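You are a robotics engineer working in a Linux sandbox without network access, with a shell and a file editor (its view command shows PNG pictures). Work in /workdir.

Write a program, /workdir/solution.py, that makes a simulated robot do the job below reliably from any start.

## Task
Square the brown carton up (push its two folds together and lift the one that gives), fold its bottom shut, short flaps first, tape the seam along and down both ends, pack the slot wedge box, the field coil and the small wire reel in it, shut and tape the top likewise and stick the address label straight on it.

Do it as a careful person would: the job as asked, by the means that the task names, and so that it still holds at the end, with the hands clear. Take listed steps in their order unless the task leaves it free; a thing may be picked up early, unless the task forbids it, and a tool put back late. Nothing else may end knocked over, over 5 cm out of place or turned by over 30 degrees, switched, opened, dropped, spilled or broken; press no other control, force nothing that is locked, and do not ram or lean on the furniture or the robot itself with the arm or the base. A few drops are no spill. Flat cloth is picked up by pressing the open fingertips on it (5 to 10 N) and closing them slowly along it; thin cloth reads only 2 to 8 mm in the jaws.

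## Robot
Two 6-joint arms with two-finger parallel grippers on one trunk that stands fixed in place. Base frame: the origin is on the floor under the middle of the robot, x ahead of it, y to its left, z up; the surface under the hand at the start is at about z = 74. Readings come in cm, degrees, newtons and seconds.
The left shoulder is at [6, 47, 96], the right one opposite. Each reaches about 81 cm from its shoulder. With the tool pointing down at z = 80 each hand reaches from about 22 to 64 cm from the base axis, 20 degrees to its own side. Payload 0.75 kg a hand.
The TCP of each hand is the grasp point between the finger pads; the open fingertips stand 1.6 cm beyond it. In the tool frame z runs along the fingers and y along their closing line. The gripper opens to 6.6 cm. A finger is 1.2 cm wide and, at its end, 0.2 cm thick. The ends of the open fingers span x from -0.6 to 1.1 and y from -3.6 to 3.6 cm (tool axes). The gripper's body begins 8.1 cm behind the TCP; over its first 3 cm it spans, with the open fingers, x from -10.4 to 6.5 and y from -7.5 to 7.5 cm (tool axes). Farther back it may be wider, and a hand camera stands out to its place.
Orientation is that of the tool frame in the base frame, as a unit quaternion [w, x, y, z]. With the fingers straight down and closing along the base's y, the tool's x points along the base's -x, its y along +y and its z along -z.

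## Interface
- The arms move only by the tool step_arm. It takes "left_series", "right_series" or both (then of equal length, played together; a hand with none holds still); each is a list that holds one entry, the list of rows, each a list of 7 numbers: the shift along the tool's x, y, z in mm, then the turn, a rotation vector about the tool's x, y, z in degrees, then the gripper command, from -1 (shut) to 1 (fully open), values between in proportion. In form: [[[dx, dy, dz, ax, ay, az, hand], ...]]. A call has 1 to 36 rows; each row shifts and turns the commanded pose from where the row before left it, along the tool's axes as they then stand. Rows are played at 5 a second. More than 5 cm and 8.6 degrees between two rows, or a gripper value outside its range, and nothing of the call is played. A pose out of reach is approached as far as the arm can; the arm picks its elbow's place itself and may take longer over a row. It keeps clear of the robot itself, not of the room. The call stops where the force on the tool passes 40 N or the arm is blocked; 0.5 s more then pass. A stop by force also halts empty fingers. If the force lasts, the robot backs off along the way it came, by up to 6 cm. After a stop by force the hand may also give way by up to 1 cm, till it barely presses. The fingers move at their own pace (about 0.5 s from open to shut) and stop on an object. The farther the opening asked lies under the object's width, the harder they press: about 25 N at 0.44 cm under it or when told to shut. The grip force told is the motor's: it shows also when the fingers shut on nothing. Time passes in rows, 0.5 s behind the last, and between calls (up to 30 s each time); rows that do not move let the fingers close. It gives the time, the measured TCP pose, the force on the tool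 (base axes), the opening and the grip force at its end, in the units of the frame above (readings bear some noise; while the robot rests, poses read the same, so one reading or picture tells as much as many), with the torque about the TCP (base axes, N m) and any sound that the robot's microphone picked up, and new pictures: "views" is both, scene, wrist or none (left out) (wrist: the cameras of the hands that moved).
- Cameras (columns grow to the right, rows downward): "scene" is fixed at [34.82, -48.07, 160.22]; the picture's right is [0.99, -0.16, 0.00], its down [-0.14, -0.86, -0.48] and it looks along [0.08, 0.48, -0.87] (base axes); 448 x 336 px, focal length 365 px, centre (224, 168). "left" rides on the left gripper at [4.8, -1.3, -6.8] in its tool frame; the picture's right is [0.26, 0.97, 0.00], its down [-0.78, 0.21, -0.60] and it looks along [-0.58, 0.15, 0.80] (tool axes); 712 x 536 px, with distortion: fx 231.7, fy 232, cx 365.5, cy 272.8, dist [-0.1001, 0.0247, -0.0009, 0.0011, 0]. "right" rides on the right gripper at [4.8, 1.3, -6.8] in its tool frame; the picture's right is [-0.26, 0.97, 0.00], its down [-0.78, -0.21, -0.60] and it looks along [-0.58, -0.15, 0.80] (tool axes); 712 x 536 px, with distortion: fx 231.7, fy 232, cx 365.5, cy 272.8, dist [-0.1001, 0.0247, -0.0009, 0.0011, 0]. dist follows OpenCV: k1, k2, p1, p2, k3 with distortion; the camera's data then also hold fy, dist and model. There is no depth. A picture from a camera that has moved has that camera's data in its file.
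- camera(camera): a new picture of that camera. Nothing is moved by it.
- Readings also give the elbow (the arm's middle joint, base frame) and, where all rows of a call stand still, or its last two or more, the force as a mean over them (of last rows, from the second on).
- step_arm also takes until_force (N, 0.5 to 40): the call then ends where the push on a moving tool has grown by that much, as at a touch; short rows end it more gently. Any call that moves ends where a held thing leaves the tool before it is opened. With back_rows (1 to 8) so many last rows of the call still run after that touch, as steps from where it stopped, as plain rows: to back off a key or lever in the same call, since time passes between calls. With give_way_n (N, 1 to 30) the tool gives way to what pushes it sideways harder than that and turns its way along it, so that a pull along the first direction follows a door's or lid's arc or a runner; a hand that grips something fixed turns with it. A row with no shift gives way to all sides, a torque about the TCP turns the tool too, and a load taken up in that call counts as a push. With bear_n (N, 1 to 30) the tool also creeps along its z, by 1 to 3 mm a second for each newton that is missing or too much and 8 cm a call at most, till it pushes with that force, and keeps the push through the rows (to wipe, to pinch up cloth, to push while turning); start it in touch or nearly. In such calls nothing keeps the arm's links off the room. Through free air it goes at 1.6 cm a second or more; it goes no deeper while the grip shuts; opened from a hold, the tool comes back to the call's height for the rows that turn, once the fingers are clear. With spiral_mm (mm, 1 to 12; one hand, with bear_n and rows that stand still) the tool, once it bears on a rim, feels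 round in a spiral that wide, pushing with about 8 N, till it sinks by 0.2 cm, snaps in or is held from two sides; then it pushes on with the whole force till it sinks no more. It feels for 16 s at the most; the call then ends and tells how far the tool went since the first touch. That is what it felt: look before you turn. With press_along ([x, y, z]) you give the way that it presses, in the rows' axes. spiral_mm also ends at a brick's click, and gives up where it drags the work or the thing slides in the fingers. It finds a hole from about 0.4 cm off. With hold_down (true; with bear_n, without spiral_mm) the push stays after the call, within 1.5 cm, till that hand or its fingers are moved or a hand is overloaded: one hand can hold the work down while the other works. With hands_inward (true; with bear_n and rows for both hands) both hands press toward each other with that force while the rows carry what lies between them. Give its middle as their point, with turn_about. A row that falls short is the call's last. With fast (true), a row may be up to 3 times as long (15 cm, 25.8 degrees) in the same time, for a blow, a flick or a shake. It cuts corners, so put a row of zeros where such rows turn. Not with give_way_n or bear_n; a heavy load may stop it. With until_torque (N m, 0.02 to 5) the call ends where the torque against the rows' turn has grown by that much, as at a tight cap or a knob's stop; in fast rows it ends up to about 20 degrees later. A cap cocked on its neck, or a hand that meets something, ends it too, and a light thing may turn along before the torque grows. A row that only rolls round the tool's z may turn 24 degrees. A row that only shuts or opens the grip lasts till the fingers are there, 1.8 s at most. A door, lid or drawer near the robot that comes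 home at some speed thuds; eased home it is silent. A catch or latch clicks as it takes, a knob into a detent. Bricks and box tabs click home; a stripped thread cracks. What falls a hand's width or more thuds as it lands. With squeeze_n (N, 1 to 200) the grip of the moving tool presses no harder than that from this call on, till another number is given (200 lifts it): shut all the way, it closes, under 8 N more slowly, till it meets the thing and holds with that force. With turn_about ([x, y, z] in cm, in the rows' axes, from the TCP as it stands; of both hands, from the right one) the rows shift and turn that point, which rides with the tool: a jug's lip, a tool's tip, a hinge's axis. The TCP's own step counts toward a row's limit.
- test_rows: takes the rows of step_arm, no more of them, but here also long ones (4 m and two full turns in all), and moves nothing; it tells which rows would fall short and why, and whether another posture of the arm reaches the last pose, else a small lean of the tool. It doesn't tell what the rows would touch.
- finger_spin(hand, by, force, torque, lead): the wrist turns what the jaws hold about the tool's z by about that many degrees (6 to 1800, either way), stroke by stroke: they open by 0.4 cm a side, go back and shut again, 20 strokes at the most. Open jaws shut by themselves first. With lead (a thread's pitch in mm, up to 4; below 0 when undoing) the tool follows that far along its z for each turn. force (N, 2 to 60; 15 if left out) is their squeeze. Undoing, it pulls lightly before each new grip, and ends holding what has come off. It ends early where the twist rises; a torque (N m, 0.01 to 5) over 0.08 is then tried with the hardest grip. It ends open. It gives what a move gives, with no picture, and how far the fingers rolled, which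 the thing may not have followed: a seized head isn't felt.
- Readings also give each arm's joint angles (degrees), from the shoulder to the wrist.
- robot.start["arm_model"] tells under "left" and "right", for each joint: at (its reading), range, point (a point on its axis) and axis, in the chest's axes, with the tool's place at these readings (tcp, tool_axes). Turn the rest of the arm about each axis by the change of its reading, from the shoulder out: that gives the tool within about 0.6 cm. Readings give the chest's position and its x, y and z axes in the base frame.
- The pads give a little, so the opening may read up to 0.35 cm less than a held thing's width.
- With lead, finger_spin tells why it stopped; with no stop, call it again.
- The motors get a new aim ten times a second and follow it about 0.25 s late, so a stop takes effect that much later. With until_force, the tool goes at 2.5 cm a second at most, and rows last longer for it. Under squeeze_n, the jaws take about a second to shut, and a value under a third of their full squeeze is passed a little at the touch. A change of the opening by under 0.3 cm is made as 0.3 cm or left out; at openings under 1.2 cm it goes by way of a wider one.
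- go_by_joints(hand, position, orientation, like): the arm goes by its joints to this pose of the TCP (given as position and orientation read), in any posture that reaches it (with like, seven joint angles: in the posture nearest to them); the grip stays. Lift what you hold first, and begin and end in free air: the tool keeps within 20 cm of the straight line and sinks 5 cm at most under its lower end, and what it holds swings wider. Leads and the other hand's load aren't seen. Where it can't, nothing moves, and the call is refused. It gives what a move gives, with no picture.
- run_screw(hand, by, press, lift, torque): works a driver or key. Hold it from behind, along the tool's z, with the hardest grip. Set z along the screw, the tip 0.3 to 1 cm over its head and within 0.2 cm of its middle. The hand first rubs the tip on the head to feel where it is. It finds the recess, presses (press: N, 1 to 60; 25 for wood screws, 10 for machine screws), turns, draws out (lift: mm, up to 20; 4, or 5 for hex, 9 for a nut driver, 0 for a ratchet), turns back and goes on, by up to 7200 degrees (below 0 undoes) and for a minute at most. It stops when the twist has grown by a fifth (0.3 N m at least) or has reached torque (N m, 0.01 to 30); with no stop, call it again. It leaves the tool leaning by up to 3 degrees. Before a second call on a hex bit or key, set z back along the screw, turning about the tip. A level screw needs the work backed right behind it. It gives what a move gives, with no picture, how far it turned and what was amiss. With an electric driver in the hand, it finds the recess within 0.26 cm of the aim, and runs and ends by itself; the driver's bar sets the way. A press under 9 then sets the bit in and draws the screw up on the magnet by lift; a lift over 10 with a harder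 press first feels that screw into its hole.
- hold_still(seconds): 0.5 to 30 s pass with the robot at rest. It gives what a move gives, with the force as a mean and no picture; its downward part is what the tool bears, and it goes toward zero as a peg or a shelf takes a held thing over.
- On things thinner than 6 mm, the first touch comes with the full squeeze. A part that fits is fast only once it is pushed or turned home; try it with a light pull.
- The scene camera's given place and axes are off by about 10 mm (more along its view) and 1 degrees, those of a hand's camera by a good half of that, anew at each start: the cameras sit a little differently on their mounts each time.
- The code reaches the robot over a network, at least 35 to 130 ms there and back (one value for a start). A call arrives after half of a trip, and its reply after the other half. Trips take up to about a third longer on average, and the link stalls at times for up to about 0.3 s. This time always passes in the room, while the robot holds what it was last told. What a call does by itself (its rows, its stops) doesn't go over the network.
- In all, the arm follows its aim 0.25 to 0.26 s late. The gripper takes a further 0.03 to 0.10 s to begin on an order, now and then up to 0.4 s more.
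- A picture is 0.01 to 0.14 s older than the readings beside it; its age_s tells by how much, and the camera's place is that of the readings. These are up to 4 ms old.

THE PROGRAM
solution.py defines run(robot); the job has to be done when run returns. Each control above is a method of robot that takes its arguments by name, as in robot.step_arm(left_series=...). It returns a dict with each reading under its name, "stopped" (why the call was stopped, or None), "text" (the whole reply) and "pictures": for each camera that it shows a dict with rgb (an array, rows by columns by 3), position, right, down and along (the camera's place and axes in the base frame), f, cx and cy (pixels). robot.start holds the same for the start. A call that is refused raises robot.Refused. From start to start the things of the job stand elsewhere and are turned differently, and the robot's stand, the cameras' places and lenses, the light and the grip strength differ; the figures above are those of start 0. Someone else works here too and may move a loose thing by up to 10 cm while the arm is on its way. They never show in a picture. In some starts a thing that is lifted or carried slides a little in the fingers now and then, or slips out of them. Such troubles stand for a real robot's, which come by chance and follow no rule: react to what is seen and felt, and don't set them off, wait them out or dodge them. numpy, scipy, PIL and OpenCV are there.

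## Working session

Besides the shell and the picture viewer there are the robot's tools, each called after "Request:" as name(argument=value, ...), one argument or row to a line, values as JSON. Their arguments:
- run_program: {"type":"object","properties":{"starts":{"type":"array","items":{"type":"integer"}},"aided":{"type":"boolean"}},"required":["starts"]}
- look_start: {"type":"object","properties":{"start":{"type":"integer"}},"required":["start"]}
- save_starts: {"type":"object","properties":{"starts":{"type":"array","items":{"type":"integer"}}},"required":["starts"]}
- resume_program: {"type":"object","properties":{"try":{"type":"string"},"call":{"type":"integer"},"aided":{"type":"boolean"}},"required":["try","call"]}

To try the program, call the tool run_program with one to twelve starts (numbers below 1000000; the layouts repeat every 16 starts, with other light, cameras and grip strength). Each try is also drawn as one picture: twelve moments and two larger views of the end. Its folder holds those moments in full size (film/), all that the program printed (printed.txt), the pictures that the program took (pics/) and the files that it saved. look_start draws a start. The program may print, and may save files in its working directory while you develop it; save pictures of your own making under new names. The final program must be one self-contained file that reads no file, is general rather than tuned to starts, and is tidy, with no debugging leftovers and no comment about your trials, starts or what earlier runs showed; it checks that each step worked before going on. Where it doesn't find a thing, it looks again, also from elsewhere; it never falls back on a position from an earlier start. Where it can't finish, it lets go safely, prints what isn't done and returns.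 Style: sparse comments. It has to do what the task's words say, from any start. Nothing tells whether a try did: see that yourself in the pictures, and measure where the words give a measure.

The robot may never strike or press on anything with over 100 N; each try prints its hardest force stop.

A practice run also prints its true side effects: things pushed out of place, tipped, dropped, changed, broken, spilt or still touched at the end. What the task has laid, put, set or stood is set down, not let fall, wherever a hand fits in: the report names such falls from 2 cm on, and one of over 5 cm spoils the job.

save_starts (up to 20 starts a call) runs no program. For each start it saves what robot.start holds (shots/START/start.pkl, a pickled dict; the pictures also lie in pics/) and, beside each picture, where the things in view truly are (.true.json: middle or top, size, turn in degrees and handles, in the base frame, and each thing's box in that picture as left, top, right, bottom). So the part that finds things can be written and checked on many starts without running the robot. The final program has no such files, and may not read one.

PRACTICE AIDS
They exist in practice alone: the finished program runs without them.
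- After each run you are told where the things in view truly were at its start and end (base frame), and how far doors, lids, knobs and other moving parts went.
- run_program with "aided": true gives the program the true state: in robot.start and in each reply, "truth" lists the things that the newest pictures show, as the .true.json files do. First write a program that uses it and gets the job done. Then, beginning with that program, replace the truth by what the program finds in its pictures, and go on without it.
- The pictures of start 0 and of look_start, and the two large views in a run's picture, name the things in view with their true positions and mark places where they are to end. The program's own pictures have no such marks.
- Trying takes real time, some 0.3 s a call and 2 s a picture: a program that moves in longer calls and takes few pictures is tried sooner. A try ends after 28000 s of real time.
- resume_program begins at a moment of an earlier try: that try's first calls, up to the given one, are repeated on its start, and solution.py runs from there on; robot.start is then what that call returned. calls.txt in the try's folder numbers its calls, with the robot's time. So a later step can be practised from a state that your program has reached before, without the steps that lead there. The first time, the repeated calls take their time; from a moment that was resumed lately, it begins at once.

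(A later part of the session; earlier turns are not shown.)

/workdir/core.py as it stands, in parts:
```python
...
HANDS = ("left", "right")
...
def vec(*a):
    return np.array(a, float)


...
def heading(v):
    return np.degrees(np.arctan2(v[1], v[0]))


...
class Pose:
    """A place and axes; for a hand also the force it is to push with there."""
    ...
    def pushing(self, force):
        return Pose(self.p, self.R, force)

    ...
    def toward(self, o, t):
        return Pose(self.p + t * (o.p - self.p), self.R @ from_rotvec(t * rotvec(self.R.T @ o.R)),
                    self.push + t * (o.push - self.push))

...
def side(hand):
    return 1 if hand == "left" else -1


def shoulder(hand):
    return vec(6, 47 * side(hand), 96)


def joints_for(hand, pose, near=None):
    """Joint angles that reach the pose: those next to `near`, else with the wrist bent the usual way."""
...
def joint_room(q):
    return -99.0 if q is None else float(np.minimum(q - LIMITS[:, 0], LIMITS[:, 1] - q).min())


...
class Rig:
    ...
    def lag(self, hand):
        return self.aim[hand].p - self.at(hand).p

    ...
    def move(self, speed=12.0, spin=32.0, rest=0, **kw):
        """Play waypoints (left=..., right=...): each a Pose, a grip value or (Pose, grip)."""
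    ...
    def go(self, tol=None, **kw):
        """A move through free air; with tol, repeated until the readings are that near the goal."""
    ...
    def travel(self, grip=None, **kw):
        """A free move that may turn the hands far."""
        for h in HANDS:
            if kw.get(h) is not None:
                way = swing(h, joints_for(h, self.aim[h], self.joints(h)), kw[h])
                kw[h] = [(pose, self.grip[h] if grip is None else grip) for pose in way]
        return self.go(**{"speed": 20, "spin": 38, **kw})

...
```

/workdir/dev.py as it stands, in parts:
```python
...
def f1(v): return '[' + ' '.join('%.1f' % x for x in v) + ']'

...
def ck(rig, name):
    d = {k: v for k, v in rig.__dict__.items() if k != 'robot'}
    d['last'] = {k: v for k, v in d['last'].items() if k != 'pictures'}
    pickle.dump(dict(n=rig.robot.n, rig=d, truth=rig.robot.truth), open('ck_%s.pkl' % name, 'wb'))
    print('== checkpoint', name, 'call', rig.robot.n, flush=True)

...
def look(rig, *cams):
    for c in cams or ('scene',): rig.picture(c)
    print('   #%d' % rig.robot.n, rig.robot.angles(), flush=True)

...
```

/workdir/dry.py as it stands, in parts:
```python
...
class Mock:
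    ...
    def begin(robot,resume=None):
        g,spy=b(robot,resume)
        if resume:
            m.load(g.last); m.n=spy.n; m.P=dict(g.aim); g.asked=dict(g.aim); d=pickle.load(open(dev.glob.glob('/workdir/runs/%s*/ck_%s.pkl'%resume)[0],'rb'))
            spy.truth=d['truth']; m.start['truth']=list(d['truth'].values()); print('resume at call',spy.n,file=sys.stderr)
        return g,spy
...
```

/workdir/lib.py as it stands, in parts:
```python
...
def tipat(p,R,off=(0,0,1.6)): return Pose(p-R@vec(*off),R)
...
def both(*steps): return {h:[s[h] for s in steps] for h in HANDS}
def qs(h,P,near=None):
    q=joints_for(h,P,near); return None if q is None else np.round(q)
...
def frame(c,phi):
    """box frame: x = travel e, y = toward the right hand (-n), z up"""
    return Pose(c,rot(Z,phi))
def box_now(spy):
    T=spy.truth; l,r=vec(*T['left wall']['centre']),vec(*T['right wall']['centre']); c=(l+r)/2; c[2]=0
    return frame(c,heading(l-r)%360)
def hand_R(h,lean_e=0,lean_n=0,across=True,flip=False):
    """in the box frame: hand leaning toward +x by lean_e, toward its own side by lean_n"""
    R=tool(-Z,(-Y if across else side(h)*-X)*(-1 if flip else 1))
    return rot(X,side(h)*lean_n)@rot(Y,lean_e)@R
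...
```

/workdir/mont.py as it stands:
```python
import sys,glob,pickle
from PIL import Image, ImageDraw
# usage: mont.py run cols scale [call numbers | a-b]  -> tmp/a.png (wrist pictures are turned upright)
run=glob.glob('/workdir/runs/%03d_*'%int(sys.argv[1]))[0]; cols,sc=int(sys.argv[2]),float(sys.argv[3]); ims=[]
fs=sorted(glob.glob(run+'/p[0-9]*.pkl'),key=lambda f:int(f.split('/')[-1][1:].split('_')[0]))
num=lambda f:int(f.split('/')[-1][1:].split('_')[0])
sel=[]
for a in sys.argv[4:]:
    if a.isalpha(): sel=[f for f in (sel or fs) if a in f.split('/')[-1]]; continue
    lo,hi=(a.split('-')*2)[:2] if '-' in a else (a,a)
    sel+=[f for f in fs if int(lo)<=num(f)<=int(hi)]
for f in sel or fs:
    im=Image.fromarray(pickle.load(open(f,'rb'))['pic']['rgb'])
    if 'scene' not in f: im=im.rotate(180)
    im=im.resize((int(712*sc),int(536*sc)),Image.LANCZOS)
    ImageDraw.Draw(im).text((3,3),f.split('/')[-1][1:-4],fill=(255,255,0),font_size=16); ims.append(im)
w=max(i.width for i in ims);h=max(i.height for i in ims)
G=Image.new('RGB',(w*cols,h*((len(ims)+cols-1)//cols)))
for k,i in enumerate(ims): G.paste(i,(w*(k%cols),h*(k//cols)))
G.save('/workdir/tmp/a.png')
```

Request:
resume_program(
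  try="034_start8",
  call=112,
  aided=true,
)

```text
start 8: the program ran to its end; ended at 156 s after 30 calls; force stops 0; side effects: pk carton left bottom is still touched; pk carton back bottom is still touched; picture: runs/036_start8/film.png
truly, at the start (base frame, cm): brown carton middle [46.4, 6.7, 74.2], turned -86.0 degrees; slot wedge box middle [42.7, 32.4, 76.1], turned -86.0 degrees; brown carton inside top [42.0, 6.4, 81.8], turned -86.0 degrees; field coil middle [51.3, 37.8, 76.2], turned -86.0 degrees; small wire reel middle [52.0, 28.0, 76.5], turned -86.0 degrees; address label middle [35.3, -33.2, 81.5], turned -82.0 degrees; packing board middle [47.5, 32.7, 74.3], turned -86.0 degrees; brown carton back bottom flap middle [38.6, -8.8, 75.1], turned to 0.0 degrees (shut 90.0, open 0.0); brown carton back wall middle [47.5, -8.2, 75.1], turned to 178.0 degrees (shut 90.0, open 0.0); brown carton front bottom flap middle [37.6, 6.1, 74.2], turned to 0.0 degrees (shut 90.0, open 0.0); brown carton left bottom flap middle [37.8, 9.2, 74.8], turned to 0.0 degrees (shut 90.0, open 0.0); brown carton left wall middle [46.2, 9.8, 74.8], turned to 2.0 degrees (shut 90.0, open 0.0); label feeder middle [38.6, -32.7, 77.7], turned -82.0 degrees; brown carton back top flap middle [56.4, -7.6, 75.1], turned to 0.0 degrees (shut 90.0, open 0.0); brown carton left top flap middle [54.7, 10.4, 74.8], turned to 0.0 degrees (shut 90.0, open 0.0); brown carton front top flap middle [55.3, 7.4, 74.2], turned to 0.0 degrees (shut 90.0, open 0.0)
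truly, at the end (base frame, cm): brown carton middle [41.9, -9.1, 86.6], turned -2.0 degrees; slot wedge box middle [44.6, 35.0, 76.1], turned -96.0 degrees; brown carton inside top [42.2, -1.5, 91.1], turned -2.0 degrees; field coil middle [54.0, 38.8, 76.2], turned -96.0 degrees; small wire reel middle [53.0, 29.1, 76.5], turned -97.0 degrees; address label middle [35.3, -33.2, 81.5], turned -82.0 degrees; brown carton left bottom flap middle [35.4, -1.3, 90.9], turned to 95.7 degrees (shut 90.0, open 0.0); brown carton front bottom flap middle [41.9, -9.1, 95.5], turned to 1.2 degrees (shut 90.0, open 0.0); brown carton back bottom flap middle [42.4, 2.4, 91.7], turned to 90.3 degrees (shut 90.0, open 0.0); brown carton left wall middle [31.6, -1.1, 86.6], turned to 89.5 degrees (shut 90.0, open 0.0); brown carton back wall middle [42.5, 6.2, 86.6], turned to 90.5 degrees (shut 90.0, open 0.0); brown carton right bottom flap middle [49.1, -1.7, 91.3], turned to 90.3 degrees (shut 90.0, open 0.0); brown carton left top flap middle [31.6, -1.1, 78.1], turned to 0.4 degrees (shut 90.0, open 0.0); brown carton right wall middle [52.9, -1.8, 86.6], turned to 89.5 degrees (shut 90.0, open 0.0); brown carton front top flap middle [41.9, -9.2, 77.8], turned to -0.7 degrees (shut 90.0, open 0.0); brown carton right top flap middle [52.9, -1.8, 78.2], turned to 1.0 degrees (shut 90.0, open 0.0)
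truly, parts that move: brown carton back bottom flap turns from 90 (shut) to 0 (open) degrees: 0 at the start, 0 to 90.3 on the way, 90.3 at the end; brown carton back wall turns from 90 (shut) to 0 (open) degrees: 178 at the start, 90.2 to 178 on the way, 90.5 at the end; brown carton front bottom flap turns from 90 (shut) to 0 (open) degrees: 0 at the start, 0 to 9.7 on the way, 1.2 at the end; brown carton left bottom flap turns from 90 (shut) to 0 (open) degrees: 0 at the start, 0 to 165.9 on the way, 95.7 at the end; brown carton left wall turns from 90 (shut) to 0 (open) degrees: 2 at the start, 2 to 89.8 on the way, 89.5 at the end; brown carton back top flap turns from 90 (shut) to 0 (open) degrees: 0 at the start, 0 to 1.1 on the way, 0.3 at the end; brown carton left top flap turns from 90 (shut) to 0 (open) degrees: 0 at the start, 0 to 0.4 on the way, 0.4 at the end; brown carton front top flap turns from 90 (shut) to 0 (open) degrees: 0 at the start, -1.8 to 1.1 on the way, -0.7 at the end
 90
#120 mv t=139.9 | L[31.2 1.1 89.6] F[-5 11 0] w6.6 | R[44.9 -9.7 89.7] F[18 17 1] w6.5
#121 mv t=141.7 | L[31.3 1.1 101.7] F[-3 4 -5] w6.6 | R[44.8 -9.6 102.9] F[-14 -14 -6] w6.5
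   #122 baw=92.6 frbf=1.3 lebf=98.5 lew=87.4 ribf=99.3 ritf=1 riw=87.4 | carton [33.6 -10.7 86.6] yaw -38 tilt 90
[38.5 -4.9  0. ] 142.21902082486966
== checkpoint a call 122
#123 mv t=145.5 | L[40.1 2.9 103.5] F[10 -16 4] w6.6 | R[36.3 -16.4 103.8] F[9 8 3] w6.5
#124 mv t=146.7 | L[39.7 2.7 98.9] F[2 -0 4] w6.6 | R[36.2 -16.4 98.6] F[1 2 5] w0.0
#125 mv t=147.6 | L[38.5 1.0 98.5] F[-8 13 -4] w6.6 | R[37.3 -14.8 98.7] F[-8 -8 -4] w0.0
   #126 baw=92.6 frbf=1.4 lebf=96 lew=87.4 ribf=96.8 ritf=1 riw=87.4 | carton [33.9 -10.7 86.6] yaw -37 tilt 90
      [0.1 -0.2 -0.0] [-0.1 -0.0 -0.1]
#127 mv t=148.6 | L[38.7 1.0 98.5] F[-8 16 -4] w6.6 | R[38.8 -13.3 98.3] F[-10 -11 -2] w0.0
   #128 babf=4.1 baw=92.6 frbf=3.6 lebf=96 lew=87.4 ribf=96.6 riw=87.4 | carton [39.6 -12.2 86.6] yaw -15 tilt 90
      [0.2 0.6 -0.0] [0.2 -0.2 -0.0]
#129 mv t=149.7 | L[38.9 1.0 98.3] F[-7 18 -4] w6.6 | R[40.3 -12.1 97.0] F[-10 -13 1] w0.0
   #130 babf=13.2 baw=92.6 frbf=9.7 lebf=96 lew=87.4 ribf=96.6 riw=87.4 | carton [41.0 -11.3 86.6] yaw -11 tilt 90
      [0.4 1.6 0.0] [0.7 -0.4 -0.0]
#131 mv t=150.7 | L[39.2 0.9 98.0] F[-6 21 -3] w6.6 | R[41.4 -11.5 95.6] F[-11 -15 2] w0.0
   #132 babf=23.3 baw=92.6 frbf=9.5 frtf=-1.8 lebf=96 lew=87.4 ribf=96.6 riw=87.4 | carton [41.8 -10.4 86.6] yaw -9 tilt 90
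      [0.6 2.6 -0.0] [1.2 -0.4 -0.1]
#133 mv t=151.6 | L[38.3 -0.4 97.4] F[0 10 3] w6.6 | R[41.9 -11.2 94.3] F[1 -5 9] w0.0
   #134 babf=42.7 baw=92.6 frbf=7.6 frtf=-1.2 lebf=93.5 lew=87.4 ribf=91 ritf=1 riw=87.4 | carton [42.2 -9.8 86.6] yaw -5 tilt 90
      [0.8 2.4 -0.2] [1.4 -0.3 -0.2]
#135 mv t=152.7 | L[37.6 -1.3 95.9] F[4 2 8] w6.6 | R[41.9 -10.9 93.9] F[1 -5 8] w0.0
   #136 babf=61.4 baw=91.8 frbf=7.8 frtf=-1.4 lebf=89.9 lew=88.2 ribf=89.3 riw=88.2 | carton [42.2 -9.4 86.6] yaw -4 tilt 90
      [0.8 2.0 -0.6] [1.2 -0.1 -0.2]
#137 mv t=153.7 | L[37.1 -1.8 94.3] F[4 1 8] w6.6 | R[41.8 -10.8 93.8] F[1 -3 6] w0.0
   #138 babf=79.7 baw=91 frbf=7.9 frtf=-1.4 lebf=89.8 lew=89 ribf=89.3 riw=89 | carton [42.1 -9.3 86.6] yaw -3 tilt 90
      [0.7 1.8 -0.6] [1.0 -0.1 -0.2]
#139 mv t=154.9 | L[36.7 -1.8 93.1] F[-2 10 11] w6.6
#140 mv t=156.3 | R[41.0 -10.0 102.4] F[2 1 -7] w0.0
   #142 babf=90.3 baw=90.5 frbf=1.2 lebf=95.7 lew=89.5 ribf=90.3 riw=89.5 | carton [41.9 -9.1 86.6] yaw -2 tilt 90
== checkpoint b call 142
```

```bash
cd /workdir && cat > exp.py <<'EOF'
from lib import *
def run(robot):
    g,spy=begin(robot,('036','a'))
    B=box_now(spy)
    def A(ang,r=5.6,out=0):
        a=np.radians(ang); F=4*min(1,ang/20)+(3 if ang>85 else 0); d={}
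        for h in HANDS:
            n=vec(0,side(h)*np.cos(a),-np.sin(a)); p=vec(0,-side(h)*(7.4-r*np.sin(a)),91.7+r*np.cos(a))-(.6+out)*n
            d[h]=(B@tipat(p,hand_R(h,0,40,across=False))).pushing(B.R@n*F)
        return d
    g.travel(grip=1.,**{h:p+5*Z for h,p in A(0,out=2).items()})
    g.go(**A(0,out=2))
    for a in (0,20,40,60,75,90):
        g.move(speed=7,**A(a)); look(g); print('     ',f1(B.R.T@g.lag('left')),f1(B.R.T@g.lag('right')))
    g.go(speed=8,**both(A(70,out=.5),A(45,out=2.5))); look(g)
    g.go(**{h:g.aim[h]+vec(0,side(h)*5,4) for h in HANDS}); look(g)
    ck(g,'b')
EOF
python3 dry.py 8
```

```text
resume at call 122
Traceback (most recent call last):
  File "/workdir/dry.py", line 56, in <module>
    with contextlib.redirect_stdout(io.StringIO() if len(sys.argv)<3 else sys.stdout): exp.run(m)
                                                                                       ~~~~~~~^^^
  File "/workdir/exp.py", line 11, in run
    g.travel(grip=1.,**{h:p+5*Z for h,p in A(0,out=2).items()})
    ~~~~~~~~^^^^^^^^^^^^^^^^^^^^^^^^^^^^^^^^^^^^^^^^^^^^^^^^^^^
  File "/workdir/core.py", line 300, in travel
    way = swing(h, joints_for(h, self.aim[h], self.joints(h)), kw[h])
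  File "/workdir/core.py", line 150, in swing
    raise Failed(f"the {hand} hand cannot reach {np.round(goal.p)}")
core.Failed: the left hand cannot reach [ 45.   4. 104.]
```

Request:
resume_program(
  try="036_start8",
  call=122,
  aided=true,
)

```text
start 8: the program crashed; ended at 142 s after 0 calls; force stops 0; side effects: none; picture: runs/037_start8/film.png
truly, at the start (base frame, cm): brown carton middle [46.4, 6.7, 74.2], turned -86.0 degrees; slot wedge box middle [42.7, 32.4, 76.1], turned -86.0 degrees; brown carton inside top [42.0, 6.4, 81.8], turned -86.0 degrees; field coil middle [51.3, 37.8, 76.2], turned -86.0 degrees; small wire reel middle [52.0, 28.0, 76.5], turned -86.0 degrees; address label middle [35.3, -33.2, 81.5], turned -82.0 degrees; packing board middle [47.5, 32.7, 74.3], turned -86.0 degrees; brown carton back bottom flap middle [38.6, -8.8, 75.1], turned to 0.0 degrees (shut 90.0, open 0.0); brown carton back wall middle [47.5, -8.2, 75.1], turned to 178.0 degrees (shut 90.0, open 0.0); brown carton front bottom flap middle [37.6, 6.1, 74.2], turned to 0.0 degrees (shut 90.0, open 0.0); brown carton left bottom flap middle [37.8, 9.2, 74.8], turned to 0.0 degrees (shut 90.0, open 0.0); brown carton left wall middle [46.2, 9.8, 74.8], turned to 2.0 degrees (shut 90.0, open 0.0); label feeder middle [38.6, -32.7, 77.7], turned -82.0 degrees; brown carton back top flap middle [56.4, -7.6, 75.1], turned to 0.0 degrees (shut 90.0, open 0.0); brown carton left top flap middle [54.7, 10.4, 74.8], turned to 0.0 degrees (shut 90.0, open 0.0); brown carton front top flap middle [55.3, 7.4, 74.2], turned to 0.0 degrees (shut 90.0, open 0.0)
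truly, at the end (base frame, cm): brown carton middle [33.6, -10.7, 86.6], turned -38.0 degrees; slot wedge box middle [44.6, 35.0, 76.1], turned -96.0 degrees; brown carton inside top [38.3, -4.6, 91.1], turned -38.0 degrees; field coil middle [54.0, 38.8, 76.2], turned -96.0 degrees; small wire reel middle [53.0, 29.1, 76.5], turned -97.0 degrees; address label middle [35.3, -33.2, 81.5], turned -82.0 degrees; brown carton left bottom flap middle [33.0, -0.7, 90.8], turned to 98.5 degrees (shut 90.0, open 0.0); brown carton right bottom flap middle [44.1, -8.9, 90.7], turned to 99.3 degrees (shut 90.0, open 0.0); brown carton back bottom flap middle [43.4, 1.0, 95.5], turned to 0.9 degrees (shut 90.0, open 0.0); brown carton front bottom flap middle [33.6, -10.7, 95.5], turned to 1.3 degrees (shut 90.0, open 0.0); brown carton left wall middle [30.1, 1.7, 86.6], turned to 87.4 degrees (shut 90.0, open 0.0); brown carton right wall middle [47.0, -11.4, 86.6], turned to 87.4 degrees (shut 90.0, open 0.0); brown carton back wall middle [43.5, 1.0, 86.6], turned to 92.6 degrees (shut 90.0, open 0.0); brown carton right top flap middle [46.9, -11.3, 78.2], turned to 1.0 degrees (shut 90.0, open 0.0); brown carton back top flap middle [43.4, 1.0, 77.8], turned to 0.6 degrees (shut 90.0, open 0.0); brown carton front top flap middle [33.6, -10.7, 77.8], turned to 0.8 degrees (shut 90.0, open 0.0)
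truly, parts that move: brown carton back bottom flap turns from 90 (shut) to 0 (open) degrees: 0 at the start, 0 to 1 on the way, 0.9 at the end; brown carton back wall turns from 90 (shut) to 0 (open) degrees: 178 at the start, 90.2 to 178 on the way, 92.6 at the end; brown carton front bottom flap turns from 90 (shut) to 0 (open) degrees: 0 at the start, 0 to 1.4 on the way, 1.3 at the end; brown carton left bottom flap turns from 90 (shut) to 0 (open) degrees: 0 at the start, 0 to 165.9 on the way, 98.5 at the end; brown carton left wall turns from 90 (shut) to 0 (open) degrees: 2 at the start, 2 to 89.8 on the way, 87.4 at the end; brown carton back top flap turns from 90 (shut) to 0 (open) degrees: 0 at the start, 0 to 1.1 on the way, 0.6 at the end; brown carton left top flap turns from 90 (shut) to 0 (open) degrees: 0 at the start, 0 to 0 on the way, 0 at the end; brown carton front top flap turns from 90 (shut) to 0 (open) degrees: 0 at the start, 0 to 1.1 on the way, 0.8 at the end
Traceback (most recent call last):
  File "/workdir/exp.py", line 11, in run
    g.travel(grip=1.,**{h:p+5*Z for h,p in A(0,out=2).items()})
    ~~~~~~~~^^^^^^^^^^^^^^^^^^^^^^^^^^^^^^^^^^^^^^^^^^^^^^^^^^^
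  File "/workdir/core.py", line 300, in travel
    way = swing(h, joints_for(h, self.aim[h], self.joints(h)), kw[h])
  File "/workdir/core.py", line 150, in swing
    raise Failed(f"the {hand} hand cannot reach {np.round(goal.p)}")
core.Failed: the left hand cannot reach [ 45.   4. 104.]
```

```bash
cd /workdir && cat >> lib.py <<'EOF'
def margin(h,P):
    d=60.59-np.linalg.norm(P.p-20*P.R[:,2]-shoulder(h)); q=joints_for(h,P)
    if q is None: return d
    return min(d,joint_room(q)/4,(q[4]-10)/3,(q[1]+15)/3)
EOF
python3 - <<'EOF'
from lib import *
for phi,c in ((142,(38.5,-4.9)),(145,(37,-3)),(155,(37,-1))):
  B=frame((*c,0),phi)
  for h in HANDS:
    for ln in (20,30,40,55):
      for f in (0,1):
        Ps=[B@tipat(vec(0,-side(h)*y,z),hand_R(h,0,ln,False,f)) for y,z in ((10,102),(10,97),(2,92))]
        print(phi,h,ln,f,f1([margin(h,P) for P in Ps]),qs(h,Ps[2])) if f==0 or ln==30 else 0
EOF
```

```text
142 left 20 0 [-2.8 -0.9 -0.3] None
142 left 30 0 [-2.1 -0.3 0.6] [ 46.  56.  28.  30.  91. -80.]
142 left 30 1 [-2.1 -0.3 0.6] [ 46.  56.  28.  30.  91. 100.]
142 left 40 0 [-1.3 0.3 1.5] [ 43.  54.  36.  40.  86. -87.]
142 left 55 0 [-0.2 1.1 2.4] [ 39.  54.  44.  55.  84. -96.]
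142 right 20 0 [5.1 5.7 11.4] [52. 19. 90. -0. 50.  0.]
142 right 30 0 [3.1 4.0 8.2] [ 52.  15. 101.  -0.  35.   1.]
142 right 30 1 [-1.1 -1.0 -1.1] [  52.   15.  101.   -0.   35. -179.]
142 right 40 0 [1.5 2.7 2.8] [ 52.  11. 110.  -1.  18.   1.]
142 right 55 0 [0.1 -3.1 -1.0] [  53.   10.  122. -176.    7.  177.]
145 left 20 0 [0.2 2.2 2.5] [ 49.  46.  44.  19.  85. -77.]
145 left 30 0 [1.1 3.0 3.6] [ 46.  44.  51.  30.  80. -83.]
145 left 30 1 [1.1 3.0 3.6] [46. 44. 51. 30. 80. 97.]
145 left 40 0 [2.0 3.7 4.6] [ 43.  44.  56.  41.  78. -90.]
145 left 55 0 [3.3 4.7 5.8] [  39.   45.   62.   57.   78. -102.]
145 right 20 0 [5.5 6.1 11.8] [55. 20. 88.  0. 51. -0.]
145 right 30 0 [3.5 4.3 8.4] [55. 16. 99.  0. 35. -0.]
145 right 30 1 [-1.2 -1.2 -1.2] [ 55.  16.  99.   0.  35. 180.]
145 right 40 0 [1.9 3.1 3.0] [ 55.  12. 109.   0.  19.  -1.]
145 right 55 0 [0.4 -3.2 -1.2] [  55.   11.  120.  178.    7. -178.]
155 left 20 0 [4.0 6.2 5.4] [ 48.  38.  60.  19.  75. -70.]
155 left 30 0 [5.4 7.5 7.0] [ 45.  35.  67.  30.  69. -79.]
155 left 30 1 [5.4 7.5 7.0] [ 45.  35.  67.  30.  69. 101.]
155 left 40 0 [6.8 8.7 8.5] [ 42.  34.  73.  42.  66. -89.]
155 left 55 0 [8.8 10.1 8.6] [  37.   36.   79.   61.   66. -105.]
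155 right 20 0 [6.7 7.2 11.6] [ 54.  24.  83.   5.  53. -13.]
155 right 30 0 [4.8 5.6 9.3] [ 53.  19.  94.   9.  38. -18.]
155 right 30 1 [3.3 3.9 3.2] [ 53.  19.  94.   9.  38. 162.]
155 right 40 0 [3.2 4.3 4.2] [ 52.  16. 104.  21.  23. -29.]
155 right 55 0 [1.9 1.5 0.7] [  51.   14.  116.  110.   12. -118.]
```

```bash
cd /workdir && python3 - <<'EOF'
s=open('exp.py').read()
s=s.replace("""    B=box_now(spy)
""","""    B=box_now(spy)
    def pin(B,z): return {h:B@Pose((side(h)*4,-side(h)*7.4,z),hand_R(h,side(h)*15,0)) for h in HANDS}
    g.travel(grip=.2,**pin(B,103.5)); g.go(tol=.3,**pin(B,97.8),speed=7)
    g.move(left=-1.,right=-1.,rest=3)
    T=frame((36.5,-1.5,0),157)
    g.move(speed=8,spin=20,**both(pin(B,98.8),*[pin(B.toward(T,t),98.8) for t in (.5,1)],pin(T,97.8)))
    g.move(left=.2,right=.2,rest=2); g.go(**pin(T,104)); look(g)
    ck(g,'a')
    B=T if DRY else box_now(spy); print(B.p,heading(B.R[:,0]))
""").replace("hand_R(h,0,40,","hand_R(h,0,40 if h=='left' else 35,")
open('exp.py','w').write(s)
EOF
python3 dry.py 8
```

```text
dry ok: calls 147 rows 86resume at call 122
```

```bash
cd /workdir; cat exp.py; cat lib.py; cat dev.py
```

```text
from lib import *
def run(robot):
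    g,spy=begin(robot,('036','a'))
    B=box_now(spy)
    def pin(B,z): return {h:B@Pose((side(h)*4,-side(h)*7.4,z),hand_R(h,side(h)*15,0)) for h in HANDS}
    g.travel(grip=.2,**pin(B,103.5)); g.go(tol=.3,**pin(B,97.8),speed=7)
    g.move(left=-1.,right=-1.,rest=3)
    T=frame((36.5,-1.5,0),157)
    g.move(speed=8,spin=20,**both(pin(B,98.8),*[pin(B.toward(T,t),98.8) for t in (.5,1)],pin(T,97.8)))
    g.move(left=.2,right=.2,rest=2); g.go(**pin(T,104)); look(g)
    ck(g,'a')
    B=T if DRY else box_now(spy); print(B.p,heading(B.R[:,0]))
    def A(ang,r=5.6,out=0):
        a=np.radians(ang); F=4*min(1,ang/20)+(3 if ang>85 else 0); d={}
        for h in HANDS:
            n=vec(0,side(h)*np.cos(a),-np.sin(a)); p=vec(0,-side(h)*(7.4-r*np.sin(a)),91.7+r*np.cos(a))-(.6+out)*n
            d[h]=(B@tipat(p,hand_R(h,0,40 if h=='left' else 35,across=False))).pushing(B.R@n*F)
        return d
    g.travel(grip=1.,**{h:p+5*Z for h,p in A(0,out=2).items()})
    g.go(**A(0,out=2))
    for a in (0,20,40,60,75,90):
        g.move(speed=7,**A(a)); look(g); print('     ',f1(B.R.T@g.lag('left')),f1(B.R.T@g.lag('right')))
    g.go(speed=8,**both(A(70,out=.5),A(45,out=2.5))); look(g)
    g.go(**{h:g.aim[h]+vec(0,side(h)*5,4) for h in HANDS}); look(g)
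    ck(g,'b')
from dev import *
def tipat(p,R,off=(0,0,1.6)): return Pose(p-R@vec(*off),R)
def flat(spy):
    t=spy.truth['brown carton']; c=vec(*t['centre']); c[2]=74; return Pose(c,rot(Z,t['yaw']))
def pointing(z,cam):
    z=unit(z); return tool(z,np.cross(z,cam))
def clamp(c,yaw,lean,out,F=0,incl=45):
    """c middle between the fingertips; long axis e = y turned by yaw; lean<0: hands toward the robot"""
    Q=rot(Z,yaw)@rot(Y,lean); e=Q[:,1]; d=-Q[:,2]; a=np.radians(incl)
    return {h:tipat(c+side(h)*(10.8+out)*e,pointing(-side(h)*e*np.cos(a)+d*np.sin(a),-d)).pushing(-side(h)*F*e) for h in HANDS}
def both(*steps): return {h:[s[h] for s in steps] for h in HANDS}
def qs(h,P,near=None):
    q=joints_for(h,P,near); return None if q is None else np.round(q)
def pinch2(c,yaw,roll,depth=1.3,beta=35,up=2.0,half=10.35):
    """c = middle of the tube; roll 0 = lying, bottom toward the robot; 90 = bottom up"""
    Q=Pose(c,rot(Z,yaw)@rot(Y,roll)); R=pointing(rot(Y,beta)@X,-Z)
    return {h:Q@Pose((-12.2+depth,side(h)*half,up),R) for h in HANDS}
ROLLER=vec(14.15,-5.05,0)
def gun_grip(gamma,at=-7.0,cam=1):
    """tool pose in the gun frame (a nose, b, c up)"""
    z=rot(Y,-gamma)@-Z
    return Pose((at,-1.67,0),pointing(z,-cam*X))
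def gun_pose(p,e,tilt):
    """gun frame with the roller centre at p, travelling along e, handle tilted forward"""
    a=-(Z*np.cos(np.radians(tilt))+e*np.sin(np.radians(tilt))); c=np.cross(Z,e); R=np.column_stack([a,np.cross(c,a),c])
    return Pose(p-R@ROLLER,R)
def frame(c,phi):
    """box frame: x = travel e, y = toward the right hand (-n), z up"""
    return Pose(c,rot(Z,phi))
def box_now(spy):
    T=spy.truth; l,r=vec(*T['left wall']['centre']),vec(*T['right wall']['centre']); c=(l+r)/2; c[2]=0
    return frame(c,heading(l-r)%360)
def hand_R(h,lean_e=0,lean_n=0,across=True,flip=False):
    """in the box frame: hand leaning toward +x by lean_e, toward its own side by lean_n"""
    R=tool(-Z,(-Y if across else side(h)*-X)*(-1 if flip else 1))
    return rot(X,side(h)*lean_n)@rot(Y,lean_e)@R
DRY='dry' in sys.argv[0]
def gunsay(g,spy,B=None):
    t=spy.fresh.get('blue tape gun')
    if t is None: print('   gun unseen'); return
    print('   gun',{k:t[k] for k in ('centre','yaw','tilt','handles') if k in t}, err(g,'right'), g.last['right_wrist_torque'])
    if B is not None:
        G=g.at('right')@GRIP.inv(); print('   read: centre',f1(G.p),'handle',f1(G@vec(-9.4,-1.67,0)),'roller in box',f1(B.inv()@(G@ROLLER)))
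GRIP=gun_grip(45,-6,-1)
def true_roller(g,spy):
    t=spy.fresh.get('blue tape gun')
    if t is None: return None
    G=g.at('right')@GRIP.inv(); c=vec(*t['centre']); a=G.R@vec(-9.4,-1.67,0); b=vec(*t['handles'][0])-c
    w=np.cross(unit(a),unit(b)); R=from_rotvec(np.degrees(w))@G.R
    return c+R@ROLLER
def gunsay(g,spy,B):
    p=true_roller(g,spy); G=g.at('right')@GRIP.inv()
    print('      roller read',f1(B.inv()@(G@ROLLER)),'true',p is not None and f1(B.inv()@p),np.round(g.joints('right')),np.array(g.last['right_wrist_torque'])*10)
CAM={'left':Pose((4.8,-1.3,-6.8),np.column_stack([unit((.26,.97,0)),unit((-.78,.21,-.6)),unit((-.58,.15,.8))])),
     'right':Pose((4.8,1.3,-6.8),np.column_stack([unit((-.26,.97,0)),unit((-.78,-.21,-.6)),unit((-.58,-.15,.8))]))}
def seeing(h,eye,target,up=Z,off=8):
    """tool pose with the camera at eye looking at target, camera side toward up"""
    d=unit(vec(*target)-vec(*eye)); y=unit(np.cross(d,up)); x=np.cross(y,d)
    R=np.column_stack([x,y,d])@rot(Y,off)
    return Pose(vec(*eye)-R@CAM[h].p,R)
def margin(h,P):
    d=60.59-np.linalg.norm(P.p-20*P.R[:,2]-shoulder(h)); q=joints_for(h,P)
    if q is None: return d
    return min(d,joint_room(q)/4,(q[4]-10)/3,(q[1]+15)/3)
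"""Development harness: logging, checkpoints."""
import sys, os, pickle, time, glob
sys.path.insert(0, '/workdir')
import numpy as np
from core import *
np.set_printoptions(precision=1, suppress=True, linewidth=200)
STD = ('stops so far','clock','left_','right_','chest','right joints','left joints')
def f1(v): return '[' + ' '.join('%.1f' % x for x in v) + ']'

class Spy:
    def __init__(s, robot, n0=0):
        s._r = robot; s.n = n0; s.start = robot.start; s.Refused = robot.Refused; s.rig = None; s.truth = {}
        s.quiet = False; s.npic = 0; s.log = []
        s._truth(robot.start)
    def _truth(s, r):
        s.fresh = {t['name'].replace('brown carton ', ''): t for t in r.get('truth', [])}
        s.truth.update(s.fresh)
    def __getattr__(s, name):
        fn = getattr(s._r, name)
        def w(**kw):
            r = fn(**kw); s.n += 1
            s.reads = {**s.__dict__.get('reads', {}), **{k: v for k, v in r.items() if k not in ('pictures', 'text')}}
            if r.get('pictures'):
                s._truth(r)
                for c, p in r['pictures'].items():
                    pickle.dump(dict(pic=p, read=s.reads), open('p%03d_%s.pkl' % (s.n, c), 'wb'))
            hs = [h for h in HANDS if h + '_series' in kw or kw.get('hand') == h]
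            extra = [l for l in r['text'].split('\n') if not l.startswith(STD)]
            out = '#%d %s t=%s' % (s.n, name.replace('step_arm', 'mv'), r.get('clock'))
            if name == 'camera': out += ' ' + kw['camera']; extra = []
            for h in hs:
                out += ' | %s%s F[%.0f %.0f %.0f] w%.1f' % (h[0].upper(), f1(r[h + '_position']), *r[h + '_wrist_force'], r[h + '_gripper_width'])
            extra = [e[:150] for e in extra if not e.startswith('pictures')]
            if (not s.quiet and name != 'camera') or extra: print(out, *extra, flush=True)
            return r
        return w
    def angles(s):
        return ' '.join('%s=%.4g' % (''.join(w[0] if i else w[:2] for i, w in enumerate(k.split())), t['now']) for k, t in sorted(s.fresh.items()) if 'now' in t and abs(t['now']) > .9) + ' | ' + ' '.join('%s %s yaw %.0f tilt %.0f' % (k[-6:], f1(t['centre']), t['yaw'], t['tilt']) for k, t in s.fresh.items() if k in ('brown carton', 'blue tape gun'))

def begin(robot, resume=None):
    """resume=(run folder prefix, checkpoint name)"""
    if resume is None:
        spy = Spy(robot); rig = Rig(spy); rig.mem = {}
    else:
        d = pickle.load(open(glob.glob('/workdir/runs/%s*/ck_%s.pkl' % resume)[0], 'rb'))
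        spy = Spy(robot, d['n']); rig = Rig.__new__(Rig); rig.__dict__.update(d['rig']); rig.robot = spy
        rig.__dict__.setdefault('load',{h:None for h in HANDS})
        spy.truth = {**d['truth'], **spy.truth}
    return rig, spy

def ck(rig, name):
    d = {k: v for k, v in rig.__dict__.items() if k != 'robot'}
    d['last'] = {k: v for k, v in d['last'].items() if k != 'pictures'}
    pickle.dump(dict(n=rig.robot.n, rig=d, truth=rig.robot.truth), open('ck_%s.pkl' % name, 'wb'))
    print('== checkpoint', name, 'call', rig.robot.n, flush=True)

def err(rig, h):
    a, m = rig.aim[h], rig.at(h)
    return '%s err %s %s q %s' % (h, f1(m.p - a.p), f1(rotvec(m.R @ a.R.T)), np.round(rig.joints(h)))

def look(rig, *cams):
    for c in cams or ('scene',): rig.picture(c)
    print('   #%d' % rig.robot.n, rig.robot.angles(), flush=True)

def loadpic(run, n):
    f = glob.glob('/workdir/runs/%03d_*/p%03d_*.pkl' % (run, n))[0]
    d = pickle.load(open(f, 'rb')); return View(d['pic']), d['read']
def readpose(r, h):
    w, x, y, z = r[h + '_orientation']; return Pose(r[h + '_position'], Rotation.from_quat([x, y, z, w]).as_matrix())
def plane(view, o, a, b, ra, rb, sc, gamma=1, step=2):
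    """picture resampled on the plane o + a*s + b*t, with a grid"""
    S, T = np.meshgrid(np.arange(ra[0], ra[1], 1 / sc), np.arange(rb[0], rb[1], 1 / sc))
    im = view.sample(o + S[..., None] * a + T[..., None] * b)
    im = np.ascontiguousarray((255 * (im / 255.) ** gamma).astype(np.uint8))
    ov = im.copy()
    for s in range(int(np.ceil(ra[0] / step)) * step, int(ra[1]), step):
        x = int((s - ra[0]) * sc); cv2.line(ov, (x, 0), (x, 9999), (0, 255, 0), 1); cv2.putText(im, str(s), (x + 2, 12), 0, .4, (255, 255, 0))
    for t in range(int(np.ceil(rb[0] / step)) * step, int(rb[1]), step):
        y = int((t - rb[0]) * sc); cv2.line(ov, (0, y), (9999, y), (0, 255, 0), 1); cv2.putText(im, str(t), (0, y - 2), 0, .4, (255, 255, 0))
    return np.where(ov.sum(2, keepdims=True) == 255, (im * .7 + ov * .3), im).astype(np.uint8)
def show(ims, cols=None, name='a'):
    cols = cols or len(ims); h = max(i.shape[0] for i in ims); w = max(i.shape[1] for i in ims)
    G = np.zeros((h * ((len(ims) + cols - 1) // cols), w * cols, 3), np.uint8)
    for k, i in enumerate(ims): G[h * (k // cols):h * (k // cols) + i.shape[0], w * (k % cols):w * (k % cols) + i.shape[1]] = i if i.ndim == 3 else i[..., None]
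    cv2.imwrite('/workdir/tmp/%s.png' % name, G[..., ::-1])
def crops(run, items, sc=2, cols=None, gamma=1, flip=False):
    """items: (call, x0,y0,x1,y1) in the picture as mont.py shows it (wrist pictures turned by 180)"""
    ims = []
    for n, x0, y0, x1, y1 in items:
        v, r = loadpic(run, n); im = v.rgb[::-1, ::-1] if flip else v.rgb
        im = cv2.resize(np.ascontiguousarray(im[y0:y1, x0:x1]), None, fx=sc, fy=sc, interpolation=cv2.INTER_CUBIC)
        im = (255 * (im / 255.) ** gamma).astype(np.uint8)
        cv2.putText(im, str(n), (4, 16), 0, .55, (255, 255, 0), 2); ims.append(im)
    show(ims, cols)
```

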